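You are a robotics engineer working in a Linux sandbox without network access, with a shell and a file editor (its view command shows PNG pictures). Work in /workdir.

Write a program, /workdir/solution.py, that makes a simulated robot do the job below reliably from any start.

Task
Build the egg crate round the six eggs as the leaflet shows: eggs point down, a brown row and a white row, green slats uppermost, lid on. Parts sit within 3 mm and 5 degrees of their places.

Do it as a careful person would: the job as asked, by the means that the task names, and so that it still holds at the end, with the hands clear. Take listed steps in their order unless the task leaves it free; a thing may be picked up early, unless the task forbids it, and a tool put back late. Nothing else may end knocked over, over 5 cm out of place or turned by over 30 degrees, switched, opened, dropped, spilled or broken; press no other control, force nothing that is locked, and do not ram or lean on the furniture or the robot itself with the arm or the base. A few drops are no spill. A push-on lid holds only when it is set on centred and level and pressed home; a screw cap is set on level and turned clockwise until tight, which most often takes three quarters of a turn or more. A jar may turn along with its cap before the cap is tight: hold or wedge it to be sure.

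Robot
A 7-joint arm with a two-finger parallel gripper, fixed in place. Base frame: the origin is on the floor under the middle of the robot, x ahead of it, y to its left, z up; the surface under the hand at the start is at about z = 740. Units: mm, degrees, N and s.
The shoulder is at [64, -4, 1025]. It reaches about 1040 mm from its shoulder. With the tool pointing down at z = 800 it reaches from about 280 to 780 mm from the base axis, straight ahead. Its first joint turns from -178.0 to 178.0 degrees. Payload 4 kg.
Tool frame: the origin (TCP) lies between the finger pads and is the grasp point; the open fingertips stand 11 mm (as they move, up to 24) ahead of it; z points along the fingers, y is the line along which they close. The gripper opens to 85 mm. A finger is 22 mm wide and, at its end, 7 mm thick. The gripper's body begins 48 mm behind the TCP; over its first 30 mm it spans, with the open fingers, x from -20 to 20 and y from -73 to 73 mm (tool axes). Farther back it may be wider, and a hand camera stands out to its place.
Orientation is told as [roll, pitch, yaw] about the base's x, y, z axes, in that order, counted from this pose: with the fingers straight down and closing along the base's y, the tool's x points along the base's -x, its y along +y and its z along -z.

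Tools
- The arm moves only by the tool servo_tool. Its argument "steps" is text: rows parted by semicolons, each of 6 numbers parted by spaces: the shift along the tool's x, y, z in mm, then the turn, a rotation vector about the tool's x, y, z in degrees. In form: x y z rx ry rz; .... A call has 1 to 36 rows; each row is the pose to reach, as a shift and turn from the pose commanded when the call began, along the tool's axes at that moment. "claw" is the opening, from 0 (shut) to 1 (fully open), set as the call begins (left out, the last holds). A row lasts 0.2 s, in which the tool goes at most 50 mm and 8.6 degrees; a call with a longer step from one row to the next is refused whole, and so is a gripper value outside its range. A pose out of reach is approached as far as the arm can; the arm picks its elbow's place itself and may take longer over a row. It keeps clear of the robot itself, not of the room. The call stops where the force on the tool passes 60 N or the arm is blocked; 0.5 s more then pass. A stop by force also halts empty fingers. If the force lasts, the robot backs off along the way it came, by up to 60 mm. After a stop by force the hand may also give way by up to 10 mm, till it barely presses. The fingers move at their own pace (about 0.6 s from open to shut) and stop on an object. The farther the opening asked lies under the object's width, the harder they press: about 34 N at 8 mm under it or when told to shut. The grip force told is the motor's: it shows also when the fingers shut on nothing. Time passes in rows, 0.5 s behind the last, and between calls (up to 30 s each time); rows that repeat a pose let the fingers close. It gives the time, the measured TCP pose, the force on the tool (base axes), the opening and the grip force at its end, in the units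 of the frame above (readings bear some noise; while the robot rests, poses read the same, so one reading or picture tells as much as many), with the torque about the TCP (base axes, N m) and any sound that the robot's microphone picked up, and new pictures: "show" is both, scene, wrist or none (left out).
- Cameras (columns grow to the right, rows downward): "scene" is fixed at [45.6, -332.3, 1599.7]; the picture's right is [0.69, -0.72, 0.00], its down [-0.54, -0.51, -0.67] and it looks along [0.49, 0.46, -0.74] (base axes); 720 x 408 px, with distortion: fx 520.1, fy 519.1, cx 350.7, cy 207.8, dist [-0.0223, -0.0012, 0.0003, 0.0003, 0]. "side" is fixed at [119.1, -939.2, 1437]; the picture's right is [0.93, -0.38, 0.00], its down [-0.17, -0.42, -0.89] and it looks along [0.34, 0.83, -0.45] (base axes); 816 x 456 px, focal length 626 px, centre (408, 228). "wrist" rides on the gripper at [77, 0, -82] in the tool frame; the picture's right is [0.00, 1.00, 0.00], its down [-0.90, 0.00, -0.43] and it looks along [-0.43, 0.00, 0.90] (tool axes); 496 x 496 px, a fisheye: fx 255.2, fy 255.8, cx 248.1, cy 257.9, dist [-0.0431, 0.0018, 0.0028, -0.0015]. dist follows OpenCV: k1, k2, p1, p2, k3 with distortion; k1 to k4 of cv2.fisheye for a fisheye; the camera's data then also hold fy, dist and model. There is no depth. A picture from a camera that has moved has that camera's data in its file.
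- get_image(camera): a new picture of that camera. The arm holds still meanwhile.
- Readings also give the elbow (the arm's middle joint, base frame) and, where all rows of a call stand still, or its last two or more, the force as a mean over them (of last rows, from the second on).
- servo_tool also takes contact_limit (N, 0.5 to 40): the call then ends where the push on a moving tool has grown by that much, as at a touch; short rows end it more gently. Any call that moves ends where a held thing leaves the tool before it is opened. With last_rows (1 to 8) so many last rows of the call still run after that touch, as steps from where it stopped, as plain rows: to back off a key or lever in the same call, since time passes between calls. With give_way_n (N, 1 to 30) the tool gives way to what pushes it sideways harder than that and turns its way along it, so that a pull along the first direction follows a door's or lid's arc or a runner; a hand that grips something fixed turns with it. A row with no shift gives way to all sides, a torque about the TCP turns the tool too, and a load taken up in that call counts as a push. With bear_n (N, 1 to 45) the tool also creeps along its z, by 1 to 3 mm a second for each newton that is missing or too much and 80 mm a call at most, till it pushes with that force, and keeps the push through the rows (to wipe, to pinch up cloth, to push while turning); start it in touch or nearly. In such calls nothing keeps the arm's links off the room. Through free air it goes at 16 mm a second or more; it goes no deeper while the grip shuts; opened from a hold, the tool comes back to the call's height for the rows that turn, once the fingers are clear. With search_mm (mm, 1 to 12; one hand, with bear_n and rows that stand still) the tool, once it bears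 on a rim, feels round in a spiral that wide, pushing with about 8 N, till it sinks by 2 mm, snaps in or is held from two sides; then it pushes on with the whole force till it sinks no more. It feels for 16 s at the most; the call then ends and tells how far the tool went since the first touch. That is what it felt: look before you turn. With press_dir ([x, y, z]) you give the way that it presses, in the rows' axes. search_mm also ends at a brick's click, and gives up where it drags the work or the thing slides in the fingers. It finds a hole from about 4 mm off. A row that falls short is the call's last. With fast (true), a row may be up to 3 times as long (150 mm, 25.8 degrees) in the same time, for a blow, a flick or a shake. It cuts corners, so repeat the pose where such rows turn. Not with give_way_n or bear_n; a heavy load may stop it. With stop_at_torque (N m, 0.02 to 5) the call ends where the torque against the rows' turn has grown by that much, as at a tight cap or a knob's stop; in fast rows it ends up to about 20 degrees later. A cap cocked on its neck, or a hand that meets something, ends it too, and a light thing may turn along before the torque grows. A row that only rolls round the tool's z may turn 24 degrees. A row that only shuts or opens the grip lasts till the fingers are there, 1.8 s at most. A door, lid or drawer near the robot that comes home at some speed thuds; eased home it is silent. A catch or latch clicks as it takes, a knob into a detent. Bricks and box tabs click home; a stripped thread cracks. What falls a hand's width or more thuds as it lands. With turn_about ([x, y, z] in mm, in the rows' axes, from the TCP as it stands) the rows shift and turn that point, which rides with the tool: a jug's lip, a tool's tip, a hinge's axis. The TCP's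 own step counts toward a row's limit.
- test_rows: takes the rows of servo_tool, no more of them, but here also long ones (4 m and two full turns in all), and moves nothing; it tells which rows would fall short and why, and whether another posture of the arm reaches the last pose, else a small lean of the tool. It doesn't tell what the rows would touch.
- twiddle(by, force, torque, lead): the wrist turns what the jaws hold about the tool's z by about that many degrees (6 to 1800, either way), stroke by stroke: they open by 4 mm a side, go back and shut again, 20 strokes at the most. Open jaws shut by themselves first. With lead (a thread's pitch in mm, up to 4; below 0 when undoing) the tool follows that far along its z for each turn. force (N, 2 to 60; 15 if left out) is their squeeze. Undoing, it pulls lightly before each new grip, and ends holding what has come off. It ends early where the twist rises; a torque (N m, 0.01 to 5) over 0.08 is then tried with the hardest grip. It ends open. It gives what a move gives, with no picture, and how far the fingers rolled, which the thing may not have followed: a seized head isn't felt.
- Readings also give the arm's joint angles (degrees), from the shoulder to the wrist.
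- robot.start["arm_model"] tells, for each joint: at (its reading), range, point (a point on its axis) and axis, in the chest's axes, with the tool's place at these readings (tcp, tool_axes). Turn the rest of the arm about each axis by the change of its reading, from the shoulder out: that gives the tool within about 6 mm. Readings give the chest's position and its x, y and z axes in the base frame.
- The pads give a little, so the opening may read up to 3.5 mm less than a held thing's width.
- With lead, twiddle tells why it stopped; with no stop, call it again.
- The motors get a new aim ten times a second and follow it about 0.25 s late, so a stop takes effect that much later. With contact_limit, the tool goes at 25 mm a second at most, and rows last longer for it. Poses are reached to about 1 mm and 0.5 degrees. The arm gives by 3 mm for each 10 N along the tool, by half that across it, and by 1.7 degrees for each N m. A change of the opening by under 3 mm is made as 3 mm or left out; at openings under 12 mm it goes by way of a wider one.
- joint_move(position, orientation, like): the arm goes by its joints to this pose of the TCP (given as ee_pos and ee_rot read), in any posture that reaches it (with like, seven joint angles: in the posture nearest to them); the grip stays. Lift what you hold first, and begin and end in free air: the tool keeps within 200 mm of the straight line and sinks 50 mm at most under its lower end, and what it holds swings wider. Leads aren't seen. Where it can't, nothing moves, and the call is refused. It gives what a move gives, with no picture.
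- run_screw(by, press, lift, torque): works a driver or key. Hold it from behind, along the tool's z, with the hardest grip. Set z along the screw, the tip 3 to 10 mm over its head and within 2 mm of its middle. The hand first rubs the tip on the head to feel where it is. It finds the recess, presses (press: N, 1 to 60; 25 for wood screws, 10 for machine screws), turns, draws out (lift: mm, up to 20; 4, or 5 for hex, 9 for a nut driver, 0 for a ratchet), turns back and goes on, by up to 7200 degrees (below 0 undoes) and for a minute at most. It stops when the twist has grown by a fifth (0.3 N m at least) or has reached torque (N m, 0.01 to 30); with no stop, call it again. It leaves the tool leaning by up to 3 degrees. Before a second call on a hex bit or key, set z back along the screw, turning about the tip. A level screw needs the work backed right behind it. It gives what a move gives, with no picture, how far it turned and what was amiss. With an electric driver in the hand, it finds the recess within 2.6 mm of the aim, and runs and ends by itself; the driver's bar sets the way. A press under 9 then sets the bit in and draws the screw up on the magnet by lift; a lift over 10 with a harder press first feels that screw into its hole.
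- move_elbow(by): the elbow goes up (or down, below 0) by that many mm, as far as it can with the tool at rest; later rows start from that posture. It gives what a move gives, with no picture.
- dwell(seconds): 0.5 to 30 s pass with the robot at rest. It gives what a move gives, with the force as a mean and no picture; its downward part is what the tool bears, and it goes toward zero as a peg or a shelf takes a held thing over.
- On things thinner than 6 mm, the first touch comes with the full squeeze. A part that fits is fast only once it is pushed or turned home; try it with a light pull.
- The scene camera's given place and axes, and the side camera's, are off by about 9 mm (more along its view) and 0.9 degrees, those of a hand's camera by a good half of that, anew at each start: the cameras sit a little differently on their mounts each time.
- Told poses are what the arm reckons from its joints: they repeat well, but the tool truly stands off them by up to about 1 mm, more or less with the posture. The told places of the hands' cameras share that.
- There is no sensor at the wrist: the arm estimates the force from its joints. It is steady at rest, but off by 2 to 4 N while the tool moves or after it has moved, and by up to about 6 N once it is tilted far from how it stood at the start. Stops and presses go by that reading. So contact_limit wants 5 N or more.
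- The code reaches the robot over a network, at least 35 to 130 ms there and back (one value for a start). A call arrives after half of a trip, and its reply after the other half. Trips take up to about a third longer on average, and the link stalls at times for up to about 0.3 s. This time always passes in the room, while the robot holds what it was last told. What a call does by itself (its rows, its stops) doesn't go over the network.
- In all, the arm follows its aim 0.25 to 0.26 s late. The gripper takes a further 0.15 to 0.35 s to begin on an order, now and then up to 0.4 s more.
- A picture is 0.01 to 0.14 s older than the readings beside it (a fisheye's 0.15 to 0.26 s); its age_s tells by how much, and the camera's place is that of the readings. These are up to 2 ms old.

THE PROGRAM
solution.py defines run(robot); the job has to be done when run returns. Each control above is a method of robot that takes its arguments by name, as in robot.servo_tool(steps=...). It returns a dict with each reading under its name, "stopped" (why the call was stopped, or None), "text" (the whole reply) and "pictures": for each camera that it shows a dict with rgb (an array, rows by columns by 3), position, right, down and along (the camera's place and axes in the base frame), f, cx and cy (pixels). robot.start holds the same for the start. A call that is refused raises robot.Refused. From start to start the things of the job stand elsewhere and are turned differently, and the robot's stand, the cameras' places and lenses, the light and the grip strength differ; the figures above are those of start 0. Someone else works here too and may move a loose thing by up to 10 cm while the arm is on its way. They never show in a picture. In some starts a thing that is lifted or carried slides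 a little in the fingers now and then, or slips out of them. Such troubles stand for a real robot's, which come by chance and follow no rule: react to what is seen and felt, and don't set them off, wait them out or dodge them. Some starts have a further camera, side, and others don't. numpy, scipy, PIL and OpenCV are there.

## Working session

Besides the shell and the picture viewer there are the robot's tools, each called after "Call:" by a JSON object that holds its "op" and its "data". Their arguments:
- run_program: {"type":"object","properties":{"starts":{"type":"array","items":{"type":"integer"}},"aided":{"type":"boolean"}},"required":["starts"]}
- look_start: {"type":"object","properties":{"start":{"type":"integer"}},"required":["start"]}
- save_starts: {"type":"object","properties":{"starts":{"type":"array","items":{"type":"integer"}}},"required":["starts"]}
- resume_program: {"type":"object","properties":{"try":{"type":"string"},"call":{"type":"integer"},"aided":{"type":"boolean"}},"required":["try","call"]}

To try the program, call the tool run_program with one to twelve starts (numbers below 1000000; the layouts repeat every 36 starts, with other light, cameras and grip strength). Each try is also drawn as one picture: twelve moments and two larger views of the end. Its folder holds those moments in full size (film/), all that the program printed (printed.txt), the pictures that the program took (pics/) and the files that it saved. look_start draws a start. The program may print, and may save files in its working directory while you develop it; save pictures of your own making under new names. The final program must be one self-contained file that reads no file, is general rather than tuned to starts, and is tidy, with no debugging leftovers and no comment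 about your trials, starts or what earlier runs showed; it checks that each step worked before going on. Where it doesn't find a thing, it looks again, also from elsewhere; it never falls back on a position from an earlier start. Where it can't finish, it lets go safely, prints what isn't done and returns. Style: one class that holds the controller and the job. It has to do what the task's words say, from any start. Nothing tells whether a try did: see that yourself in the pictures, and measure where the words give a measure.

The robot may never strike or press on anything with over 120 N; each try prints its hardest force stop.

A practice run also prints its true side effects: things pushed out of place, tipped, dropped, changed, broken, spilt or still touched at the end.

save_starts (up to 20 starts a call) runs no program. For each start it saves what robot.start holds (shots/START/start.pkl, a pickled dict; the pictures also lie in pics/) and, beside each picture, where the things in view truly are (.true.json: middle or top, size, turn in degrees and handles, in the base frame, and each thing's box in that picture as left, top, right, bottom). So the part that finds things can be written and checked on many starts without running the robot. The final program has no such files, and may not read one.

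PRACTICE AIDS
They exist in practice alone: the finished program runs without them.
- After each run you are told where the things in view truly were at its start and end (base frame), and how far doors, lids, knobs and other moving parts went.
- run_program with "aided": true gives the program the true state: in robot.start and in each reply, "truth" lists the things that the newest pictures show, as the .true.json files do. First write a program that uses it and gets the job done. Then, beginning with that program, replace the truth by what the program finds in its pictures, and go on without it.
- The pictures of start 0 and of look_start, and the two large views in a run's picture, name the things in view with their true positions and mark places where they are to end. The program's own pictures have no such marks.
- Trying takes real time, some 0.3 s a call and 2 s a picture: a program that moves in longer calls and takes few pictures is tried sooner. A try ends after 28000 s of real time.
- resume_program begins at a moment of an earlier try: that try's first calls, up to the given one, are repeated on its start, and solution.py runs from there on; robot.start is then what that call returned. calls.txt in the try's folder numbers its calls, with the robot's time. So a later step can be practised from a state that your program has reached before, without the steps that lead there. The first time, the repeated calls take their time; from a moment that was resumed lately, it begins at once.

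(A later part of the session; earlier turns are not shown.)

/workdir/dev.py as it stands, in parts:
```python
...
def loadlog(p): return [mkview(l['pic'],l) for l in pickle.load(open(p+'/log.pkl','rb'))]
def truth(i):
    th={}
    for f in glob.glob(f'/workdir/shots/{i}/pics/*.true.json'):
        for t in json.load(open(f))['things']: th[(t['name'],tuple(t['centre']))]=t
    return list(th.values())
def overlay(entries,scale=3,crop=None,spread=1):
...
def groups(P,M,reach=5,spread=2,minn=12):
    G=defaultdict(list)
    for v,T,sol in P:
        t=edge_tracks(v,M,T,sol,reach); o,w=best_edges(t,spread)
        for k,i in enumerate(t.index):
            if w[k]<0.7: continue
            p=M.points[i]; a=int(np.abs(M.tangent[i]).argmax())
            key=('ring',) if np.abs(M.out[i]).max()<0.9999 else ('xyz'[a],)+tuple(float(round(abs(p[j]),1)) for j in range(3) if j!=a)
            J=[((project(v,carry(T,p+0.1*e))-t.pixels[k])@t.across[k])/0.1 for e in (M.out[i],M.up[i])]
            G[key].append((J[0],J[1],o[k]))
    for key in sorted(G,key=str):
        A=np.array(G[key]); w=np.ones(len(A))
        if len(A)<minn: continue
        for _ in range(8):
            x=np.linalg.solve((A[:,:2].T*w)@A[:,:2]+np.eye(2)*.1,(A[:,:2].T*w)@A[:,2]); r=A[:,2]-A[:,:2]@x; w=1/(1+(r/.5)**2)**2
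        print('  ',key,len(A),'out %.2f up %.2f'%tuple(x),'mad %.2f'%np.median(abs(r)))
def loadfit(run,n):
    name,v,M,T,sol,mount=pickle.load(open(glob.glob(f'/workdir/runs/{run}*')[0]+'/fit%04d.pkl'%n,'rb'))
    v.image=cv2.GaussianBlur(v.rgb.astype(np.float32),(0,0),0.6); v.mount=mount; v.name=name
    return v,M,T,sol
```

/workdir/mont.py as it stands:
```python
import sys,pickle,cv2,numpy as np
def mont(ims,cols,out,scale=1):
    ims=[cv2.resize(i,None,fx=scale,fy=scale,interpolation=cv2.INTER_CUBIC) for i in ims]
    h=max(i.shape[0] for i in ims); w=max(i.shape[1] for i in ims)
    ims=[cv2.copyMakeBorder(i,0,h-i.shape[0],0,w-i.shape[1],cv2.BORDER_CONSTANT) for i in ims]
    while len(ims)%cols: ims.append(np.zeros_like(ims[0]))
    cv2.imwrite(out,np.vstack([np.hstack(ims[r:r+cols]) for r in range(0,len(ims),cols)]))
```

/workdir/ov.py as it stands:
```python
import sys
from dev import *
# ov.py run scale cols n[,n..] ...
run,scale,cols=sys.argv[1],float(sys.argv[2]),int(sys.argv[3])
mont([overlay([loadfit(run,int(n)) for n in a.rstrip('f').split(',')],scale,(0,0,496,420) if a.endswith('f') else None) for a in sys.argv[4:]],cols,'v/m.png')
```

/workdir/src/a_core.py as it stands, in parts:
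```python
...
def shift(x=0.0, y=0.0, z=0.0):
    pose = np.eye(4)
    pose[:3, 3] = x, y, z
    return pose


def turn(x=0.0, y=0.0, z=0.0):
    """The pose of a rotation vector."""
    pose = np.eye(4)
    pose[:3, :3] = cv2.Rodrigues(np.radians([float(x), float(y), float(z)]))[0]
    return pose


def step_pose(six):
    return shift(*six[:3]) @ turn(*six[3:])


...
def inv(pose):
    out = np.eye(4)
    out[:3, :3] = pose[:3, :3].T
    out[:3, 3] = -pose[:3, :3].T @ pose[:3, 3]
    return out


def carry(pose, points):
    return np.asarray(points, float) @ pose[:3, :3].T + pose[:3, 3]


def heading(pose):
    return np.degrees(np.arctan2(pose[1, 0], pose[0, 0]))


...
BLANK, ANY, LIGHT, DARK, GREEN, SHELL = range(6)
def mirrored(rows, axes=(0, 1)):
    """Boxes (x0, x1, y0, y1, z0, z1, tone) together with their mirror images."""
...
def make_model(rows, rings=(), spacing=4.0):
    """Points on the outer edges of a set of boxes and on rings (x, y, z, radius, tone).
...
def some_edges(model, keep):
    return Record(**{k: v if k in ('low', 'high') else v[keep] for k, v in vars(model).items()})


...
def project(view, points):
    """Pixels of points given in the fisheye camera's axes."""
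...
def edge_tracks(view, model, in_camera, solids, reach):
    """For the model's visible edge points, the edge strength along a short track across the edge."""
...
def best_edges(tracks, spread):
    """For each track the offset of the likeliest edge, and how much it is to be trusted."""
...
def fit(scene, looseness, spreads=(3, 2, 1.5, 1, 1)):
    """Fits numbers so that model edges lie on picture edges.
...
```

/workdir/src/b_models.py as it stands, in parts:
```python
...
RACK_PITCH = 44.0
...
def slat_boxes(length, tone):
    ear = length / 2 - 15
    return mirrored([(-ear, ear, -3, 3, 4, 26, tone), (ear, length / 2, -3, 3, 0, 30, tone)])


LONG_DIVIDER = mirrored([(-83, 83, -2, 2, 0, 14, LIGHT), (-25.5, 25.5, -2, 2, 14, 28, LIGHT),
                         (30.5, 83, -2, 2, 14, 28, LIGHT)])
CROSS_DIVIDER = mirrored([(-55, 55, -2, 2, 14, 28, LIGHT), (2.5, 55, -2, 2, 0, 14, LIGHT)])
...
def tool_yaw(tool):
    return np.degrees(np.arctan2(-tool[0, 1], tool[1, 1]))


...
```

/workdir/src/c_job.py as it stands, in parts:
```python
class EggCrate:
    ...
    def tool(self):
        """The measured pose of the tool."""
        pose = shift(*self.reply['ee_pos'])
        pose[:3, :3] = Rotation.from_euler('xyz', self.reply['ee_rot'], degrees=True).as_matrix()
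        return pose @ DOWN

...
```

View /workdir/v/m.png

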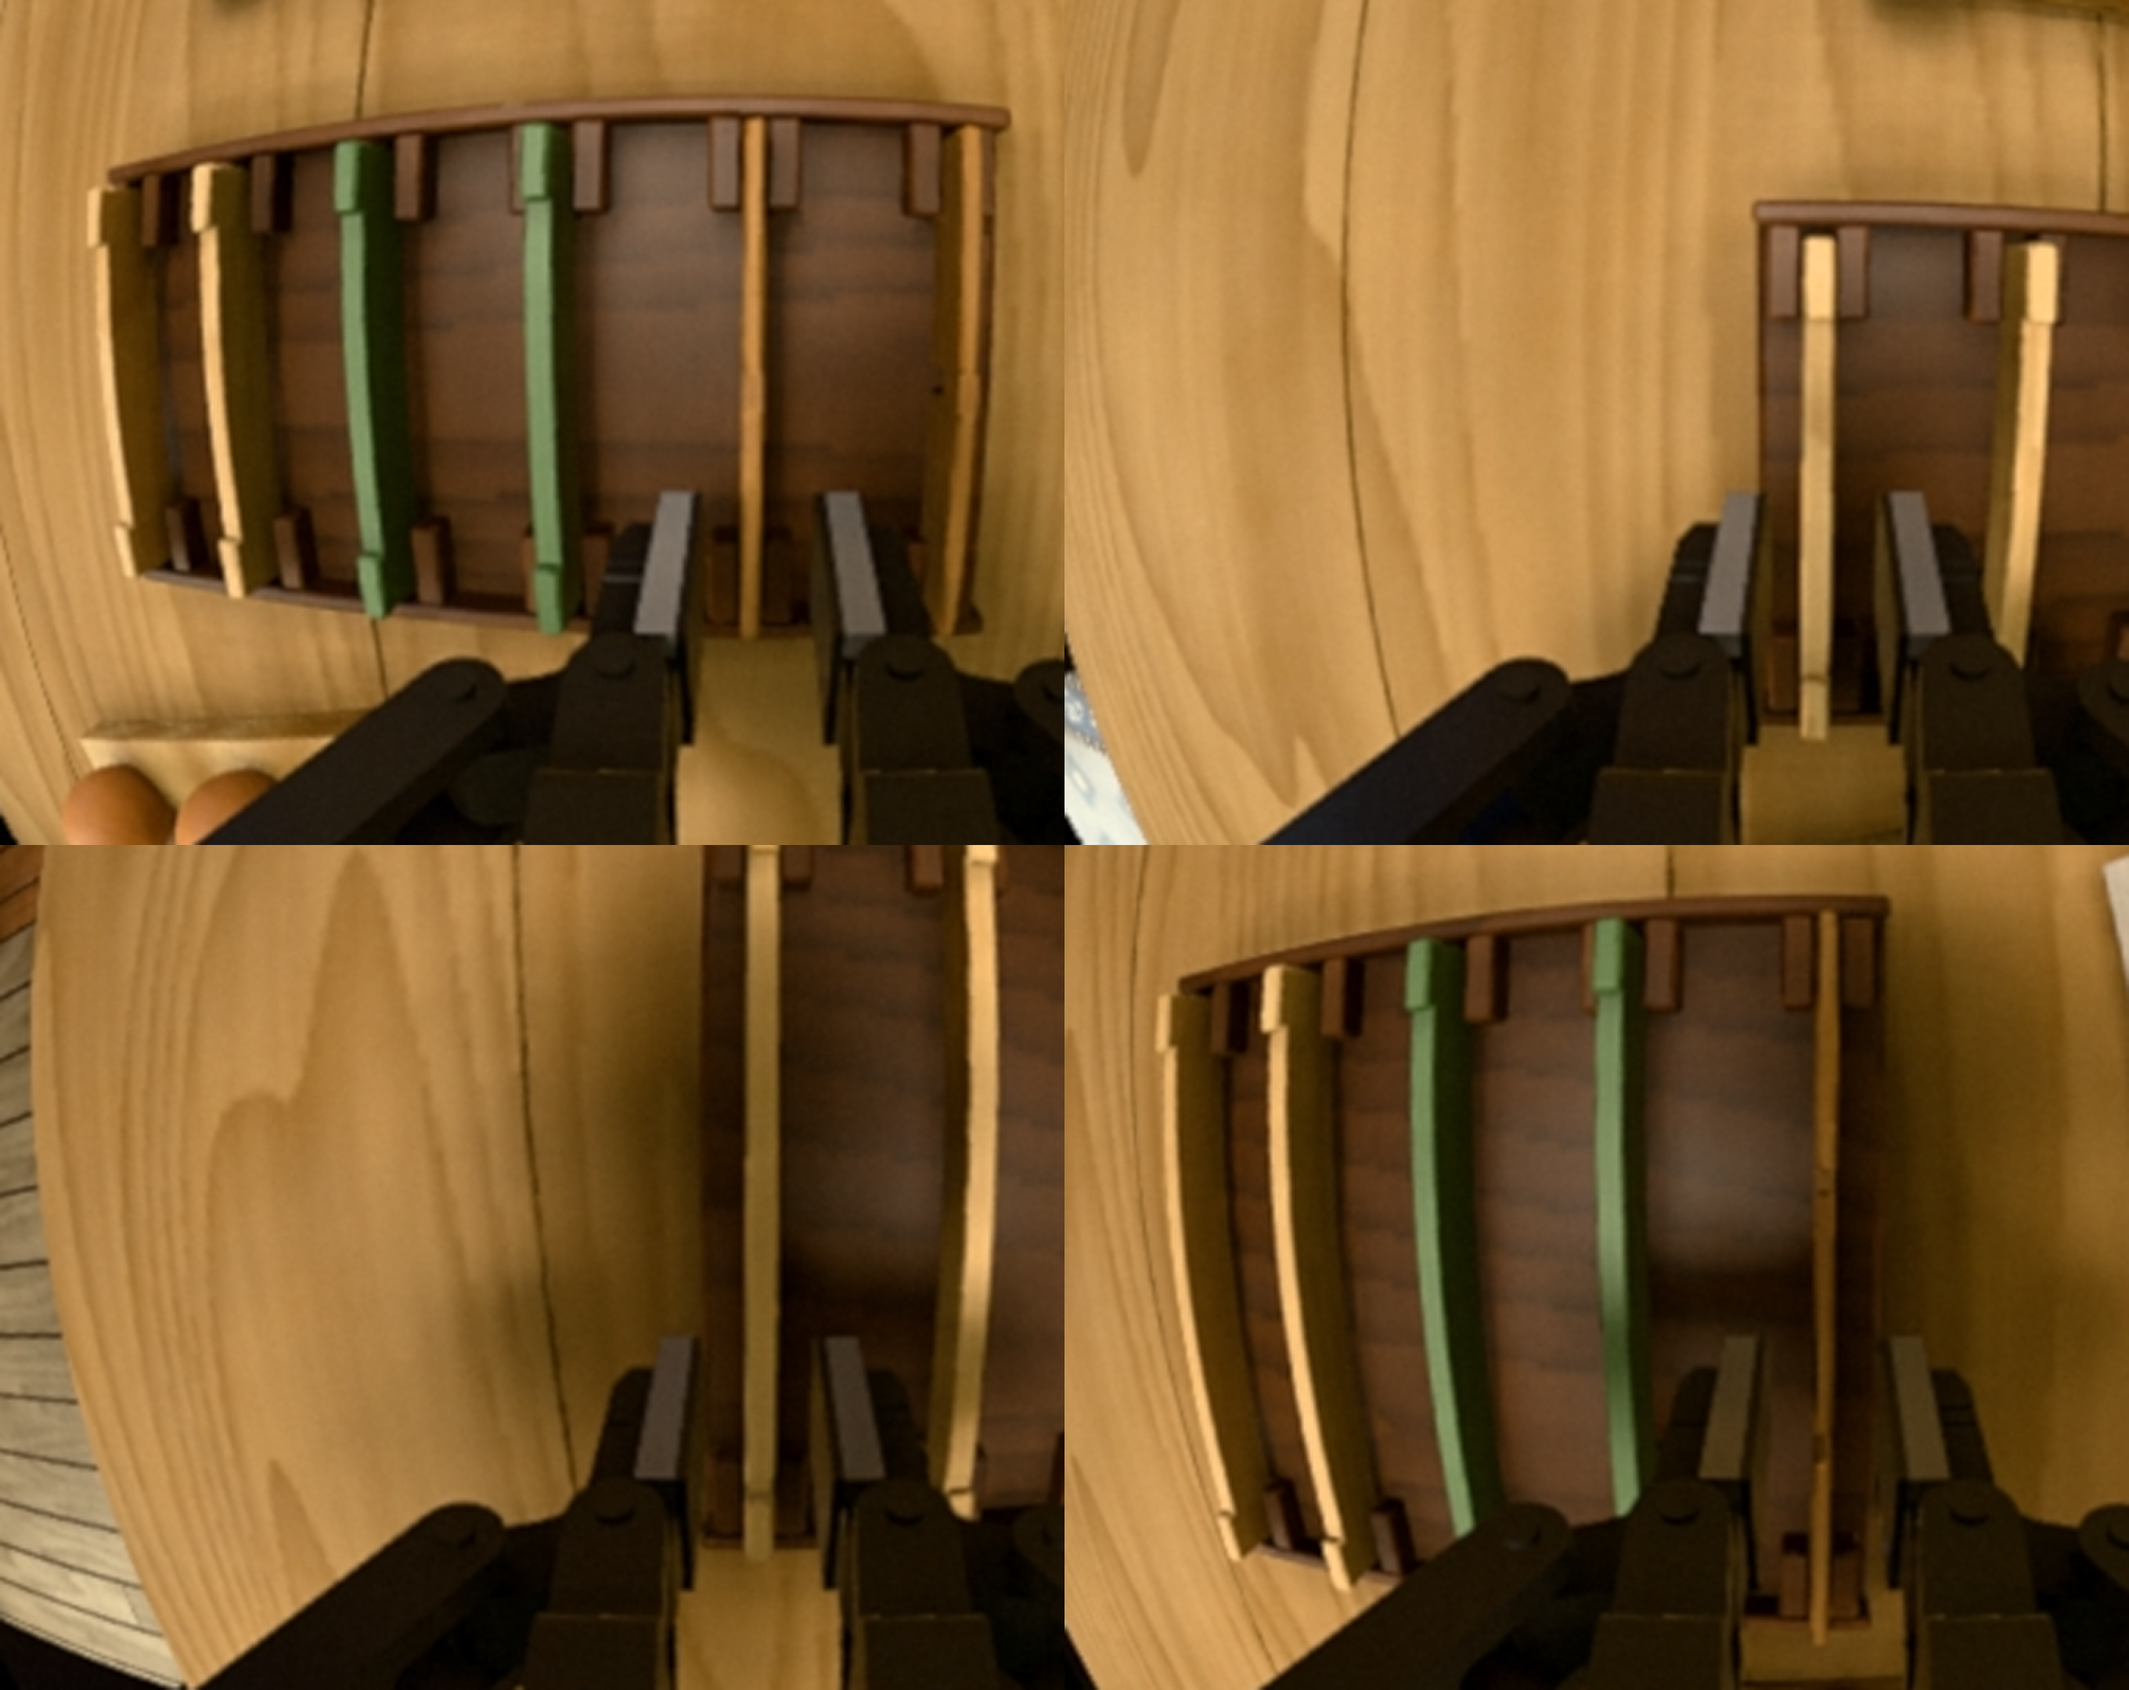

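```bash
cd /workdir && cat > t9.py <<'EOF'
from dev import *
import sys
def rackb(length,slots,thick):
    rail,end=length/2+1.5,RACK_PITCH*(slots-1)+14
    rows=[(-rail,rail,-14,end,0,8,DARK),(rail,rail+5,-14,end,0,20,DARK)]
    for i,t in enumerate(thick):
        y=44*i
        rows+=[(rail-17,rail,y+t/2+1,y+t/2+7,8,20,ANY),(rail-17,rail,y-t/2-7,y-t/2-1,8,20,ANY)]
    return mirrored(rows,(0,))
def comp(length,divs,gone):
    rows=[slat_boxes(length,LIGHT)]*2+[slat_boxes(length,GREEN)]*2+divs
    b=rackb(length,len(rows),[6]*4+[4]*len(divs))
    for i,p in enumerate(rows):
        if i not in gone: b+=[(r[0],r[1],r[2]+44*i,r[3]+44*i,r[4]+8,r[5]+8,r[6]) for r in p]
    return make_model(b,spacing=3)
L=[(7,4,[]),(50,0,[4]),(57,1,[4,0]),(78,2,[4,0,1]),(85,3,[4,0,1,2])]
S=[(22,4,[]),(43,5,[4]),(64,0,[4,5]),(71,1,[4,5,0]),(94,2,[4,5,0,1]),(101,3,[4,5,0,1,2])]
ims=[]
for length,divs,lst in ((165,[LONG_DIVIDER],L),(109,[CROSS_DIVIDER]*2,S)):
  G=defaultdict(list)
  for n,slot,gone in lst:
    v,M,T,sol=loadfit('008',n)
    C=comp(length,divs,gone); T0=T@shift(0,-44*slot,-8)
    hand=[sol[0]]
    r=fit(lambda x:[(v,C,T0@step_pose(x),hand)],[4,4,0.5,0.3,0.3,2],(6,4,3,2,1.5,1,1))
    T1=T0@step_pose(r.numbers); W=v.tool@v.mount@T1
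    print(n,r.numbers,r.errors,r.shares,r.counts,W[:3,3],heading(W))
    ims.append(overlay([(v,C,T1,hand)],3))
    t=edge_tracks(v,C,T1,hand,5); o,w=best_edges(t,2)
    for k,i in enumerate(t.index):
        if w[k]<0.7: continue
        p=C.points[i]; a=int(np.abs(C.tangent[i]).argmax())
        yy=p[1]-44*round(p[1]/44)
        key=('xyz'[a],)+tuple(float(round(abs(q),1)) for j,q in enumerate((p[0],yy,p[2])) if j!=a)
        J=[((project(v,carry(T1,p+0.1*e))-t.pixels[k])@t.across[k])/0.1 for e in (C.out[i],C.up[i])]
        G[key].append((J[0],J[1],o[k]))
  for key in sorted(G,key=str):
        A=np.array(G[key]); w=np.ones(len(A))
        if len(A)<10: continue
        for _ in range(8):
            x=np.linalg.solve((A[:,:2].T*w)@A[:,:2]+np.eye(2)*.3,(A[:,:2].T*w)@A[:,2]); r=A[:,2]-A[:,:2]@x; w=1/(1+(r/.5)**2)**2
        print('  ',key,len(A),'out %.2f up %.2f'%tuple(x),'mad %.2f'%np.median(abs(r)))
mont([ims[0],ims[5],ims[6],ims[7]],2,'v/m.png')
EOF
python3 t9.py
```

```text
7 [ 0.05 -0.11  0.09  0.17 -0.07 -0.04] [0.2  0.13 0.16 0.13 0.16 0.08] [np.float64(0.7284922247007489)] [950] [485.62 477.86 739.5 ] -94.44807648260024
50 [1.26 0.54 0.2  0.05 0.11 0.39] [0.18 0.08 0.23 0.11 0.14 0.06] [np.float64(0.6738133874497949)] [1040] [485.82 475.93 739.62] -94.34489990223314
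57 [-2.43  0.19 -0.07  0.22  0.05 -0.13] [0.16 0.06 0.2  0.1  0.15 0.06] [np.float64(0.6571499879698212)] [885] [485.53 479.65 739.37] -94.44835401014228
78 [ 1.66  0.57 -0.37 -0.3   0.06  0.26] [0.14 0.07 0.21 0.11 0.17 0.06] [np.float64(0.6250955849626897)] [755] [485.79 476.27 739.06] -94.32007181873881
85 [ 0.38 -0.59 -0.49  0.01 -0.09 -0.44] [0.13 0.08 0.23 0.12 0.17 0.06] [np.float64(0.5693134423908867)] [628] [485.18 476.61 738.93] -94.52174925227442
   ('x', 10.0, 20.0) 220 out 0.77 up -0.35 mad 0.39
   ('x', 14.0, 20.0) 29 out -0.51 up -0.49 mad 0.68
   ('x', 14.0, 8.0) 373 out 0.32 up -1.57 mad 0.27
   ('x', 2.0, 36.0) 67 out 0.08 up 0.07 mad 0.31
   ('x', 3.0, 12.0) 421 out 0.24 up -1.16 mad 0.28
   ('x', 3.0, 20.0) 87 out 0.39 up -0.08 mad 0.34
   ('x', 3.0, 34.0) 1157 out 0.15 up 0.06 mad 0.21
   ('x', 3.0, 38.0) 165 out 0.12 up -0.30 mad 0.22
   ('x', 4.0, 20.0) 210 out 0.23 up -0.08 mad 0.35
   ('x', 9.0, 20.0) 89 out 0.95 up -0.30 mad 0.36
   ('y', 67.0, 20.0) 100 out 0.30 up 0.37 mad 1.02
   ('y', 67.5, 38.0) 20 out 0.31 up -0.53 mad 1.71
   ('y', 82.5, 38.0) 27 out 0.19 up 0.17 mad 1.74
   ('y', 84.0, 20.0) 176 out -0.03 up -0.18 mad 0.35
   ('y', 89.0, 20.0) 363 out -0.23 up 0.37 mad 0.63
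   ('z', 67.0, 10.0) 111 out 0.20 up -0.06 mad 0.71
   ('z', 67.0, 3.0) 48 out 0.12 up -0.47 mad 0.81
   ('z', 67.0, 4.0) 120 out 0.22 up -0.39 mad 0.78
   ('z', 67.0, 9.0) 41 out 0.24 up -0.58 mad 0.59
   ('z', 67.5, 3.0) 41 out 0.32 up 0.05 mad 0.57
   ('z', 82.5, 3.0) 94 out 0.25 up 0.31 mad 0.56
   ('z', 84.0, 14.0) 28 out -0.57 up -0.60 mad 0.61
22 [ 3.51 -0.17  0.05  0.07 -0.07  0.05] [0.18 0.06 0.16 0.08 0.16 0.07] [np.float64(0.6543514952860867)] [1098] [561.88  24.15 739.44] -88.43021034084173
43 [-0.81 -0.1  -0.13  0.1   0.06 -0.2 ] [0.2  0.08 0.17 0.09 0.17 0.08] [np.float64(0.6160895296048998)] [1048] [562.05  24.35 739.26] -88.49254326415375
64 [2.83 0.08 0.16 0.08 0.03 0.01] [0.16 0.1  0.29 0.1  0.18 0.07] [np.float64(0.6082382736380955)] [849] [561.83  21.58 739.57] -88.2845189694458
71 [ 2.67  0.12  0.05 -0.06 -0.    0.09] [0.15 0.08 0.26 0.1  0.2  0.07] [np.float64(0.6056456563632108)] [720] [561.9   21.4  739.46] -88.27062050882952
94 [ 1.3  -0.04 -0.21 -0.22  0.03 -0.63] [0.26 0.07 0.24 0.09 0.22 0.09] [np.float64(0.5103856498378598)] [608] [561.59  22.36 739.18] -88.25971828790708
101 [ 0.49 -0.25 -0.15 -0.28  0.11 -0.93] [0.19 0.1  0.29 0.12 0.22 0.07] [np.float64(0.5569885459129954)] [543] [561.47  22.42 739.25] -88.51774419766943
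   ('x', 10.0, 20.0) 293 out 0.23 up -1.02 mad 0.39
   ('x', 14.0, 20.0) 25 out -0.74 up -0.31 mad 0.93
   ('x', 14.0, 8.0) 269 out 0.07 up -0.82 mad 0.24
   ('x', 2.0, 36.0) 202 out -0.03 up 0.49 mad 0.26
   ('x', 3.0, 12.0) 245 out 0.02 up -0.90 mad 0.21
   ('x', 3.0, 20.0) 211 out 0.50 up 0.17 mad 0.37
   ('x', 3.0, 34.0) 812 out 0.19 up 0.06 mad 0.18
   ('x', 3.0, 38.0) 244 out 0.09 up -0.13 mad 0.25
   ('x', 4.0, 20.0) 267 out -0.08 up 0.11 mad 0.29
   ('x', 9.0, 20.0) 221 out 0.68 up 0.17 mad 0.41
   ('y', 39.0, 20.0) 147 out 0.37 up -2.59 mad 0.85
   ('y', 39.5, 38.0) 30 out 0.20 up -0.24 mad 0.78
   ('y', 54.5, 38.0) 43 out -0.00 up -0.15 mad 0.54
   ('y', 56.0, 20.0) 249 out -1.03 up -4.57 mad 0.70
   ('y', 61.0, 20.0) 573 out 0.04 up -3.39 mad 1.05
   ('z', 39.0, 10.0) 96 out -0.14 up -0.67 mad 1.16
   ('z', 39.0, 3.0) 76 out 0.05 up 0.54 mad 0.69
   ('z', 39.0, 4.0) 90 out 1.13 up -0.39 mad 0.87
   ('z', 39.0, 9.0) 85 out 0.01 up 0.31 mad 0.69
   ('z', 39.5, 3.0) 42 out -0.33 up 0.35 mad 0.86
   ('z', 54.5, 3.0) 114 out 0.26 up -0.80 mad 0.48
   ('z', 56.0, 14.0) 22 out -1.76 up -0.64 mad 0.93
```

View /workdir/v/m.png

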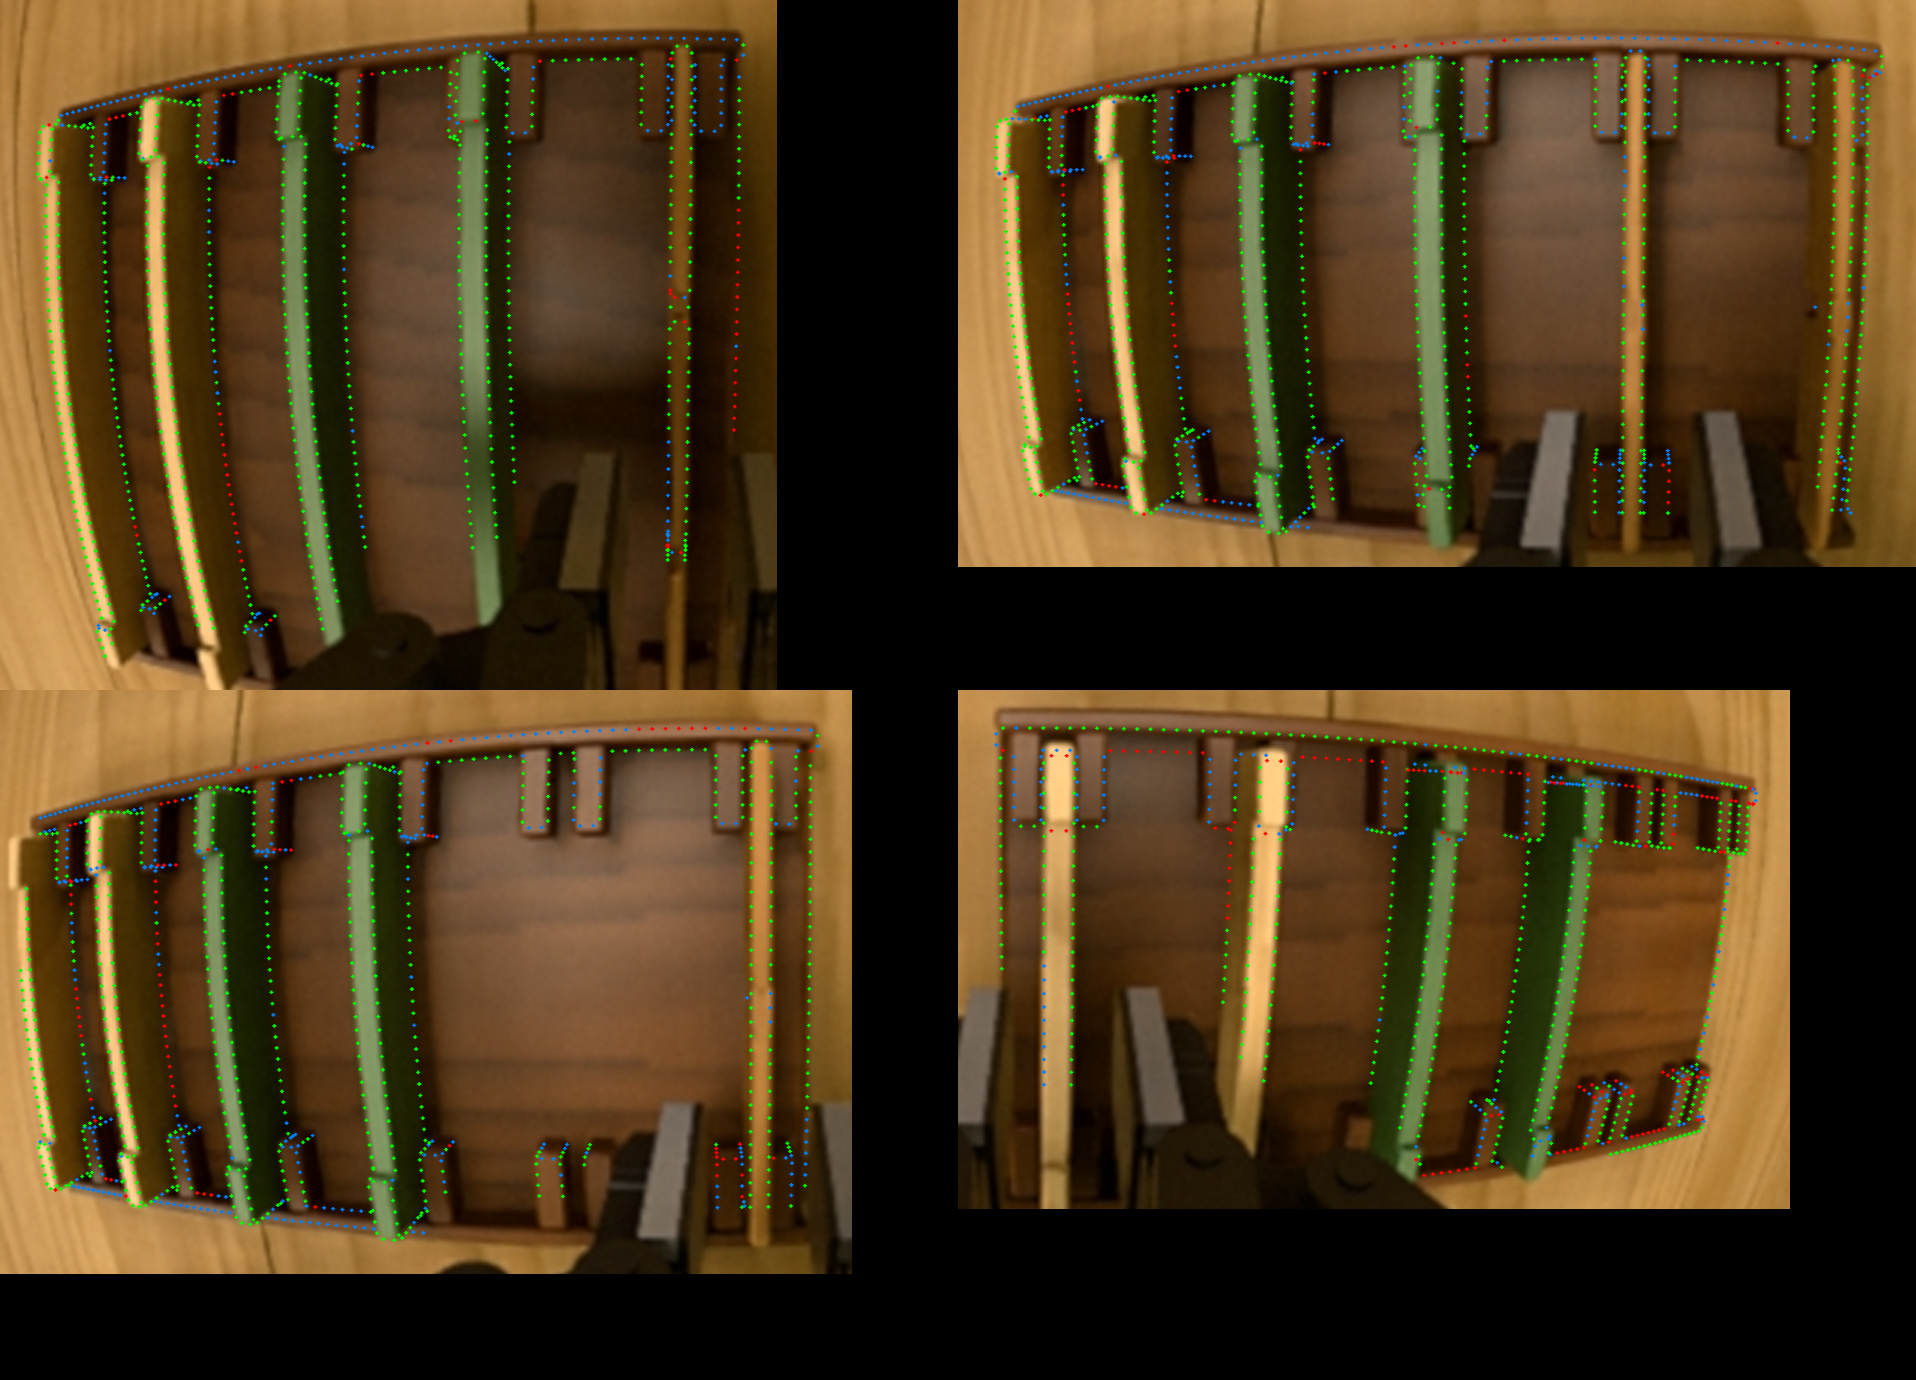

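```bash
cd /workdir && cat > t9.py <<'EOF'
from dev import *
import sys
RI,RO,RH,BH,B0,B1,BL,END=map(float,sys.argv[1:9])
def rackb(length,slots,thick):
    rail,end=length/2+RI,RACK_PITCH*(slots-1)+END
    rows=[(-rail,rail,-END,end,0,8,DARK),(rail,length/2+RO,-END,end,0,RH,DARK)]
    for i,t in enumerate(thick):
        y=44*i
        rows+=[(length/2-BL,rail,y+t/2+B0,y+t/2+B1,8,BH,ANY),(length/2-BL,rail,y-t/2-B1,y-t/2-B0,8,BH,ANY)]
    return mirrored(rows,(0,))
def comp(length,divs,gone,blank=False):
    rows=[slat_boxes(length,LIGHT)]*2+[slat_boxes(length,GREEN)]*2+divs
    b=rackb(length,len(rows),[6]*4+[4]*len(divs))
    if blank: b=[r[:6]+[BLANK] for r in b]
    for i,p in enumerate(rows):
        if i not in gone: b+=[(r[0],r[1],r[2]+44*i,r[3]+44*i,r[4]+8,r[5]+8,r[6]) for r in p]
    m=make_model(b,spacing=2)
    return some_edges(m,m.top|(m.points[:,2]>21)) if blank else m
L=[(7,4,[]),(50,0,[4]),(57,1,[4,0]),(78,2,[4,0,1]),(85,3,[4,0,1,2])]
S=[(22,4,[]),(43,5,[4]),(64,0,[4,5]),(71,1,[4,5,0]),(94,2,[4,5,0,1]),(101,3,[4,5,0,1,2])]
ims=[]
for length,divs,lst,W0 in ((165,[LONG_DIVIDER],L,shift(485.6,477.8,739.4)@turn(z=-94.4)),(109,[CROSS_DIVIDER]*2,S,shift(561.9,24.2,739.4)@turn(z=-88.4))):
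  G=defaultdict(list)
  for n,slot,gone in lst:
    v,M,T,sol=loadfit('008',n)
    C=comp(length,divs,gone,True); T0=inv(v.tool@v.mount)@W0
    hand=[sol[0]]
    r=fit(lambda x:[(v,C,T0@step_pose(x),hand)],[1,1,0.3,0.1,0.1,0.5],(2,1.5,1,1))
    T1=T0@step_pose(r.numbers); W=v.tool@v.mount@T1
    C=comp(length,divs,gone)
    r2=fit(lambda x:[(v,C,T0@shift(1.5,0,0)@step_pose(x),hand)],[4,4,0.5,0.3,0.3,2],(6,4,3,2,1.5,1,1))
    print(n,r.numbers,'%.2f'%r.shares[0],r2.numbers+[1.5,0,0,0,0,0],'%.2f'%r2.shares[0])
    ims.append(overlay([(v,C,T1,hand)],3))
    t=edge_tracks(v,C,T1,hand,5); o,w=best_edges(t,2)
    for k,i in enumerate(t.index):
        if w[k]<0.7: continue
        p=C.points[i]; a=int(np.abs(C.tangent[i]).argmax())
        yy=p[1]-44*round(p[1]/44)
        key=('xyz'[a],)+tuple(float(round(abs(q),1)) for j,q in enumerate((p[0],yy,p[2])) if j!=a)
        J=[((project(v,carry(T1,p+0.1*e))-t.pixels[k])@t.across[k])/0.1 for e in (C.out[i],C.up[i])]
        G[key].append((J[0],J[1],o[k]))
  for key in sorted(G,key=str):
        A=np.array(G[key]); w=np.ones(len(A))
        if len(A)<30 or key[0]=='z': continue
        for _ in range(8):
            x=np.linalg.solve((A[:,:2].T*w)@A[:,:2]+np.eye(2)*.3,(A[:,:2].T*w)@A[:,2]); r=A[:,2]-A[:,:2]@x; w=1/(1+(r/.5)**2)**2
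        print('  ',key,len(A),'out %.2f up %.2f'%tuple(x),'mad %.2f'%np.median(abs(r)))
mont([ims[0],ims[5],ims[6],ims[7]],2,'v/m.png')
EOF
python3 t9.py 2 8 20 20 1 7 16 14
```

```text
7 [-0.38 -0.02  0.    0.1   0.01 -0.09] 0.92 [-0.57  0.1   0.09  0.23 -0.01 -0.03] 0.76
50 [0.49 0.35 0.3  0.09 0.03 0.01] 0.87 [-0.25  0.32  0.35  0.12  0.03 -0.02] 0.67
57 [ 0.46 -0.32  0.19  0.05  0.02  0.02] 0.90 [-0.37 -0.21 -0.09  0.28 -0.01 -0.05] 0.69
78 [ 0.05  0.19  0.04  0.01  0.   -0.05] 0.80 [-1.02  0.29 -0.41 -0.26  0.03  0.01] 0.61
85 [ 0.41  0.2   0.   -0.    0.    0.2 ] 0.59 [-1.1  -0.32 -0.66  0.08 -0.08 -0.12] 0.54
   ('x', 10.0, 20.0) 337 out 0.69 up -0.62 mad 0.38
   ('x', 14.0, 20.0) 42 out -0.26 up -0.69 mad 0.22
   ('x', 14.0, 8.0) 554 out 0.13 up -1.69 mad 0.19
   ('x', 2.0, 36.0) 101 out 0.05 up 0.16 mad 0.33
   ('x', 3.0, 12.0) 572 out 0.14 up -1.06 mad 0.22
   ('x', 3.0, 20.0) 132 out 0.53 up -0.08 mad 0.16
   ('x', 3.0, 34.0) 1747 out 0.18 up 0.12 mad 0.19
   ('x', 3.0, 38.0) 268 out 0.13 up -0.25 mad 0.22
   ('x', 4.0, 20.0) 316 out 0.23 up -0.14 mad 0.41
   ('x', 9.0, 20.0) 134 out 0.86 up -0.41 mad 0.14
   ('y', 66.5, 20.0) 160 out 0.58 up -0.88 mad 0.39
   ('y', 82.5, 38.0) 41 out -0.01 up 0.07 mad 0.20
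   ('y', 84.5, 20.0) 257 out 1.29 up -1.75 mad 0.32
   ('y', 90.5, 20.0) 583 out 0.18 up 1.26 mad 0.19
22 [-0.02  0.04  0.08  0.1  -0.02 -0.04] 0.91 [ 0.37 -0.02  0.08  0.06 -0.13 -0.08] 0.71
43 [ 0.01  0.2  -0.02  0.08  0.01 -0.02] 0.92 [ 0.31  0.19 -0.04  0.11  0.01 -0.09] 0.70
64 [ 0.14 -0.2   0.14  0.04  0.    0.1 ] 0.90 [-0.37 -0.23  0.29  0.17 -0.1  -0.11] 0.64
71 [ 0.26 -0.13  0.07  0.02  0.    0.06] 0.86 [-0.47 -0.15 -0.08  0.04  0.06 -0.16] 0.65
94 [-0.07 -0.37 -0.06 -0.01 -0.    0.24] 0.85 [-0.9  -0.46 -0.24 -0.17  0.12 -0.14] 0.64
101 [-0.   -0.05  0.    0.   -0.   -0.  ] 0.53 [-0.88 -0.84 -0.37 -0.05 -0.07 -0.38] 0.53
   ('x', 10.0, 20.0) 450 out 0.26 up -1.01 mad 0.38
   ('x', 14.0, 20.0) 43 out 0.33 up -0.99 mad 0.33
   ('x', 14.0, 8.0) 404 out -0.02 up -1.07 mad 0.19
   ('x', 2.0, 36.0) 299 out -0.02 up 0.20 mad 0.27
   ('x', 3.0, 12.0) 380 out 0.03 up -0.94 mad 0.21
   ('x', 3.0, 20.0) 320 out 0.52 up 0.08 mad 0.28
   ('x', 3.0, 34.0) 1270 out 0.19 up 0.09 mad 0.18
   ('x', 3.0, 38.0) 397 out 0.06 up -0.11 mad 0.24
   ('x', 4.0, 20.0) 413 out -0.09 up 0.14 mad 0.29
   ('x', 9.0, 20.0) 332 out 0.76 up -0.13 mad 0.33
   ('y', 38.5, 20.0) 226 out 0.65 up -0.61 mad 0.42
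   ('y', 39.5, 38.0) 42 out 0.49 up 0.21 mad 0.31
   ('y', 54.5, 38.0) 64 out -0.03 up -0.64 mad 0.17
   ('y', 56.5, 20.0) 386 out 1.30 up -0.88 mad 1.04
   ('y', 62.5, 20.0) 762 out 0.42 up 0.23 mad 0.34
```

```bash
cd /workdir && python3 t9.py 1 8.2 20 19.6 0.6 7.6 16.5 14 | grep -v "^   ('x'"; python3 ov.py 008 4 4 101 103 9 26 52 66 80 96
```

```text
7 [-0.38 -0.02  0.    0.1   0.01 -0.09] 0.92 [-0.47  0.15  0.05  0.29 -0.03 -0.06] 0.81
50 [0.49 0.35 0.3  0.09 0.03 0.01] 0.87 [-0.04  0.37  0.22  0.1   0.1   0.04] 0.72
57 [ 0.46 -0.32  0.19  0.05  0.02  0.02] 0.90 [-0.03 -0.24 -0.03  0.18  0.11  0.01] 0.72
78 [ 0.05  0.19  0.04  0.01  0.   -0.05] 0.80 [-0.34  0.25 -0.09  0.03  0.25 -0.  ] 0.65
85 [ 0.41  0.2   0.   -0.    0.    0.2 ] 0.59 [-0.64 -0.41 -0.02 -0.04 -0.01 -0.21] 0.58
   ('y', 66.0, 19.6) 205 out 0.04 up -0.86 mad 0.41
   ('y', 82.5, 38.0) 41 out -0.01 up 0.07 mad 0.20
   ('y', 83.5, 20.0) 394 out -0.14 up -2.56 mad 1.18
   ('y', 90.7, 20.0) 580 out -0.03 up 1.32 mad 0.19
22 [-0.02  0.04  0.08  0.1  -0.02 -0.04] 0.91 [ 0.21  0.08  0.    0.18 -0.25  0.13] 0.75
43 [ 0.01  0.2  -0.02  0.08  0.01 -0.02] 0.92 [ 0.29  0.21 -0.18  0.17 -0.12  0.12] 0.75
64 [ 0.14 -0.2   0.14  0.04  0.    0.1 ] 0.90 [-0.17 -0.23  0.24  0.14 -0.02 -0.09] 0.73
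71 [ 0.26 -0.13  0.07  0.02  0.    0.06] 0.86 [-0.19 -0.11 -0.07  0.13 -0.07 -0.17] 0.68
94 [-0.07 -0.37 -0.06 -0.01 -0.    0.24] 0.85 [-0.57 -0.71  0.37  0.17 -0.   -0.17] 0.63
101 [-0.   -0.05  0.    0.   -0.   -0.  ] 0.53 [-0.31 -0.66 -0.06  0.26 -0.07  0.01] 0.55
   ('y', 38.0, 19.6) 299 out 0.26 up 0.03 mad 0.48
   ('y', 39.5, 38.0) 42 out 0.49 up 0.21 mad 0.31
   ('y', 54.5, 38.0) 64 out -0.03 up -0.64 mad 0.17
   ('y', 55.5, 20.0) 618 out -0.36 up -0.00 mad 1.30
   ('y', 62.7, 20.0) 762 out 0.23 up 0.23 mad 0.31
```

View /workdir/v/m.png

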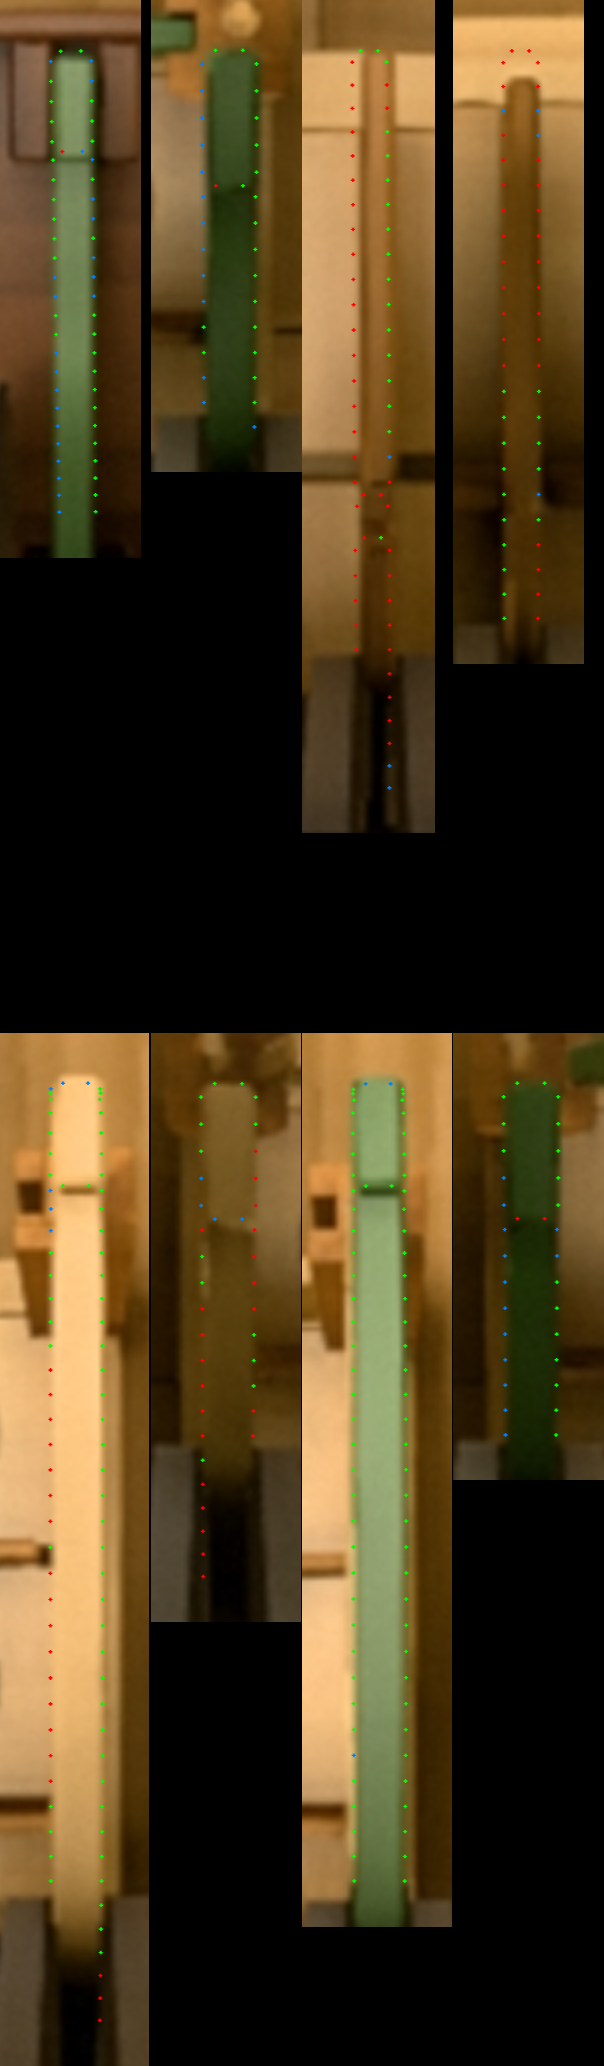

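```bash
cd /workdir && cat > t10.py <<'EOF'
from dev import *
V=loadlog('runs/005_start0')
for i,v in enumerate(V):
    if i>=28: print(i,v.tool[:3,3],round(tool_yaw(v.tool)),v.opening)
mont([np.ascontiguousarray(v.rgb[:420,:,::-1]) for v in V[30:50]],5,'v/m.png',0.8)
for s in (0,3,7,11): print([(t['name'],t['size']) for t in truth(s) if 'egg' in t['name']][:3])
print(set(tuple(t['size']) for s in range(24) for t in truth(s) if t['name'].endswith('egg')))
print(np.load('m0.npy'))
EOF
python3 t10.py
```

```text
28 [599.7 440.3 880.3] 0 0.0
29 [599.8 439.8 880.1] -90 0.0
30 [540.6 463.2 819.8] -88 0.0
31 [629.1 465.4 830.3] -88 0.0
32 [689.6 446.3 849.8] -88 0.0
33 [560.2 560.2 880.2] -90 0.0
34 [560.2 639.7 850.2] -90 0.0
35 [559.6 640.1 879.9] -135 0.0
36 [514.7 579.8 879.7] -171 0.0
37 [499.4 400.  900.1] 180 0.0
38 [598.8  45.1 899.2] 180 0.0
39 [599.2  44.4 829.2] 180 0.0
40 [659.4  44.5 859. ] -90 0.0
41 [723.3  19.8 819.5] -86 0.0
42 [767.3  53.9 809.1] -86 0.0
43 [659.4  45.2 859.2] 0 0.0
44 [719.5  45.  819.5] 0 0.0
45 [538.8  45.4 830. ] 0 0.0
46 [ 589.1 -150.   899. ] -90 0.0
47 [ 589.2 -149.2  859.4] -90 0.0
48 [ 589.8 -150.   859. ] -180 0.0
49 [ 567.  -116.8  849.8] 180 0.0
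[('egg crate frame', [196.0, 140.0, 93.0]), ('brown egg', [43.0, 43.0, 56.0]), ('brown egg', [43.0, 43.0, 56.0])]
[('egg crate frame', [196.0, 140.0, 93.0]), ('brown egg', [43.0, 43.0, 56.0]), ('brown egg', [43.0, 43.0, 56.0])]
[('egg crate frame', [196.0, 140.0, 93.0]), ('brown egg', [43.0, 43.0, 56.0]), ('brown egg', [43.0, 43.0, 56.0])]
[('egg crate frame', [196.0, 140.0, 93.0]), ('brown egg', [43.0, 43.0, 56.0]), ('brown egg', [43.0, 43.0, 56.0])]
{(43.0, 43.0, 56.0)}
[-7.17 -1.04 10.94  0.15 -0.35 -0.52]
```

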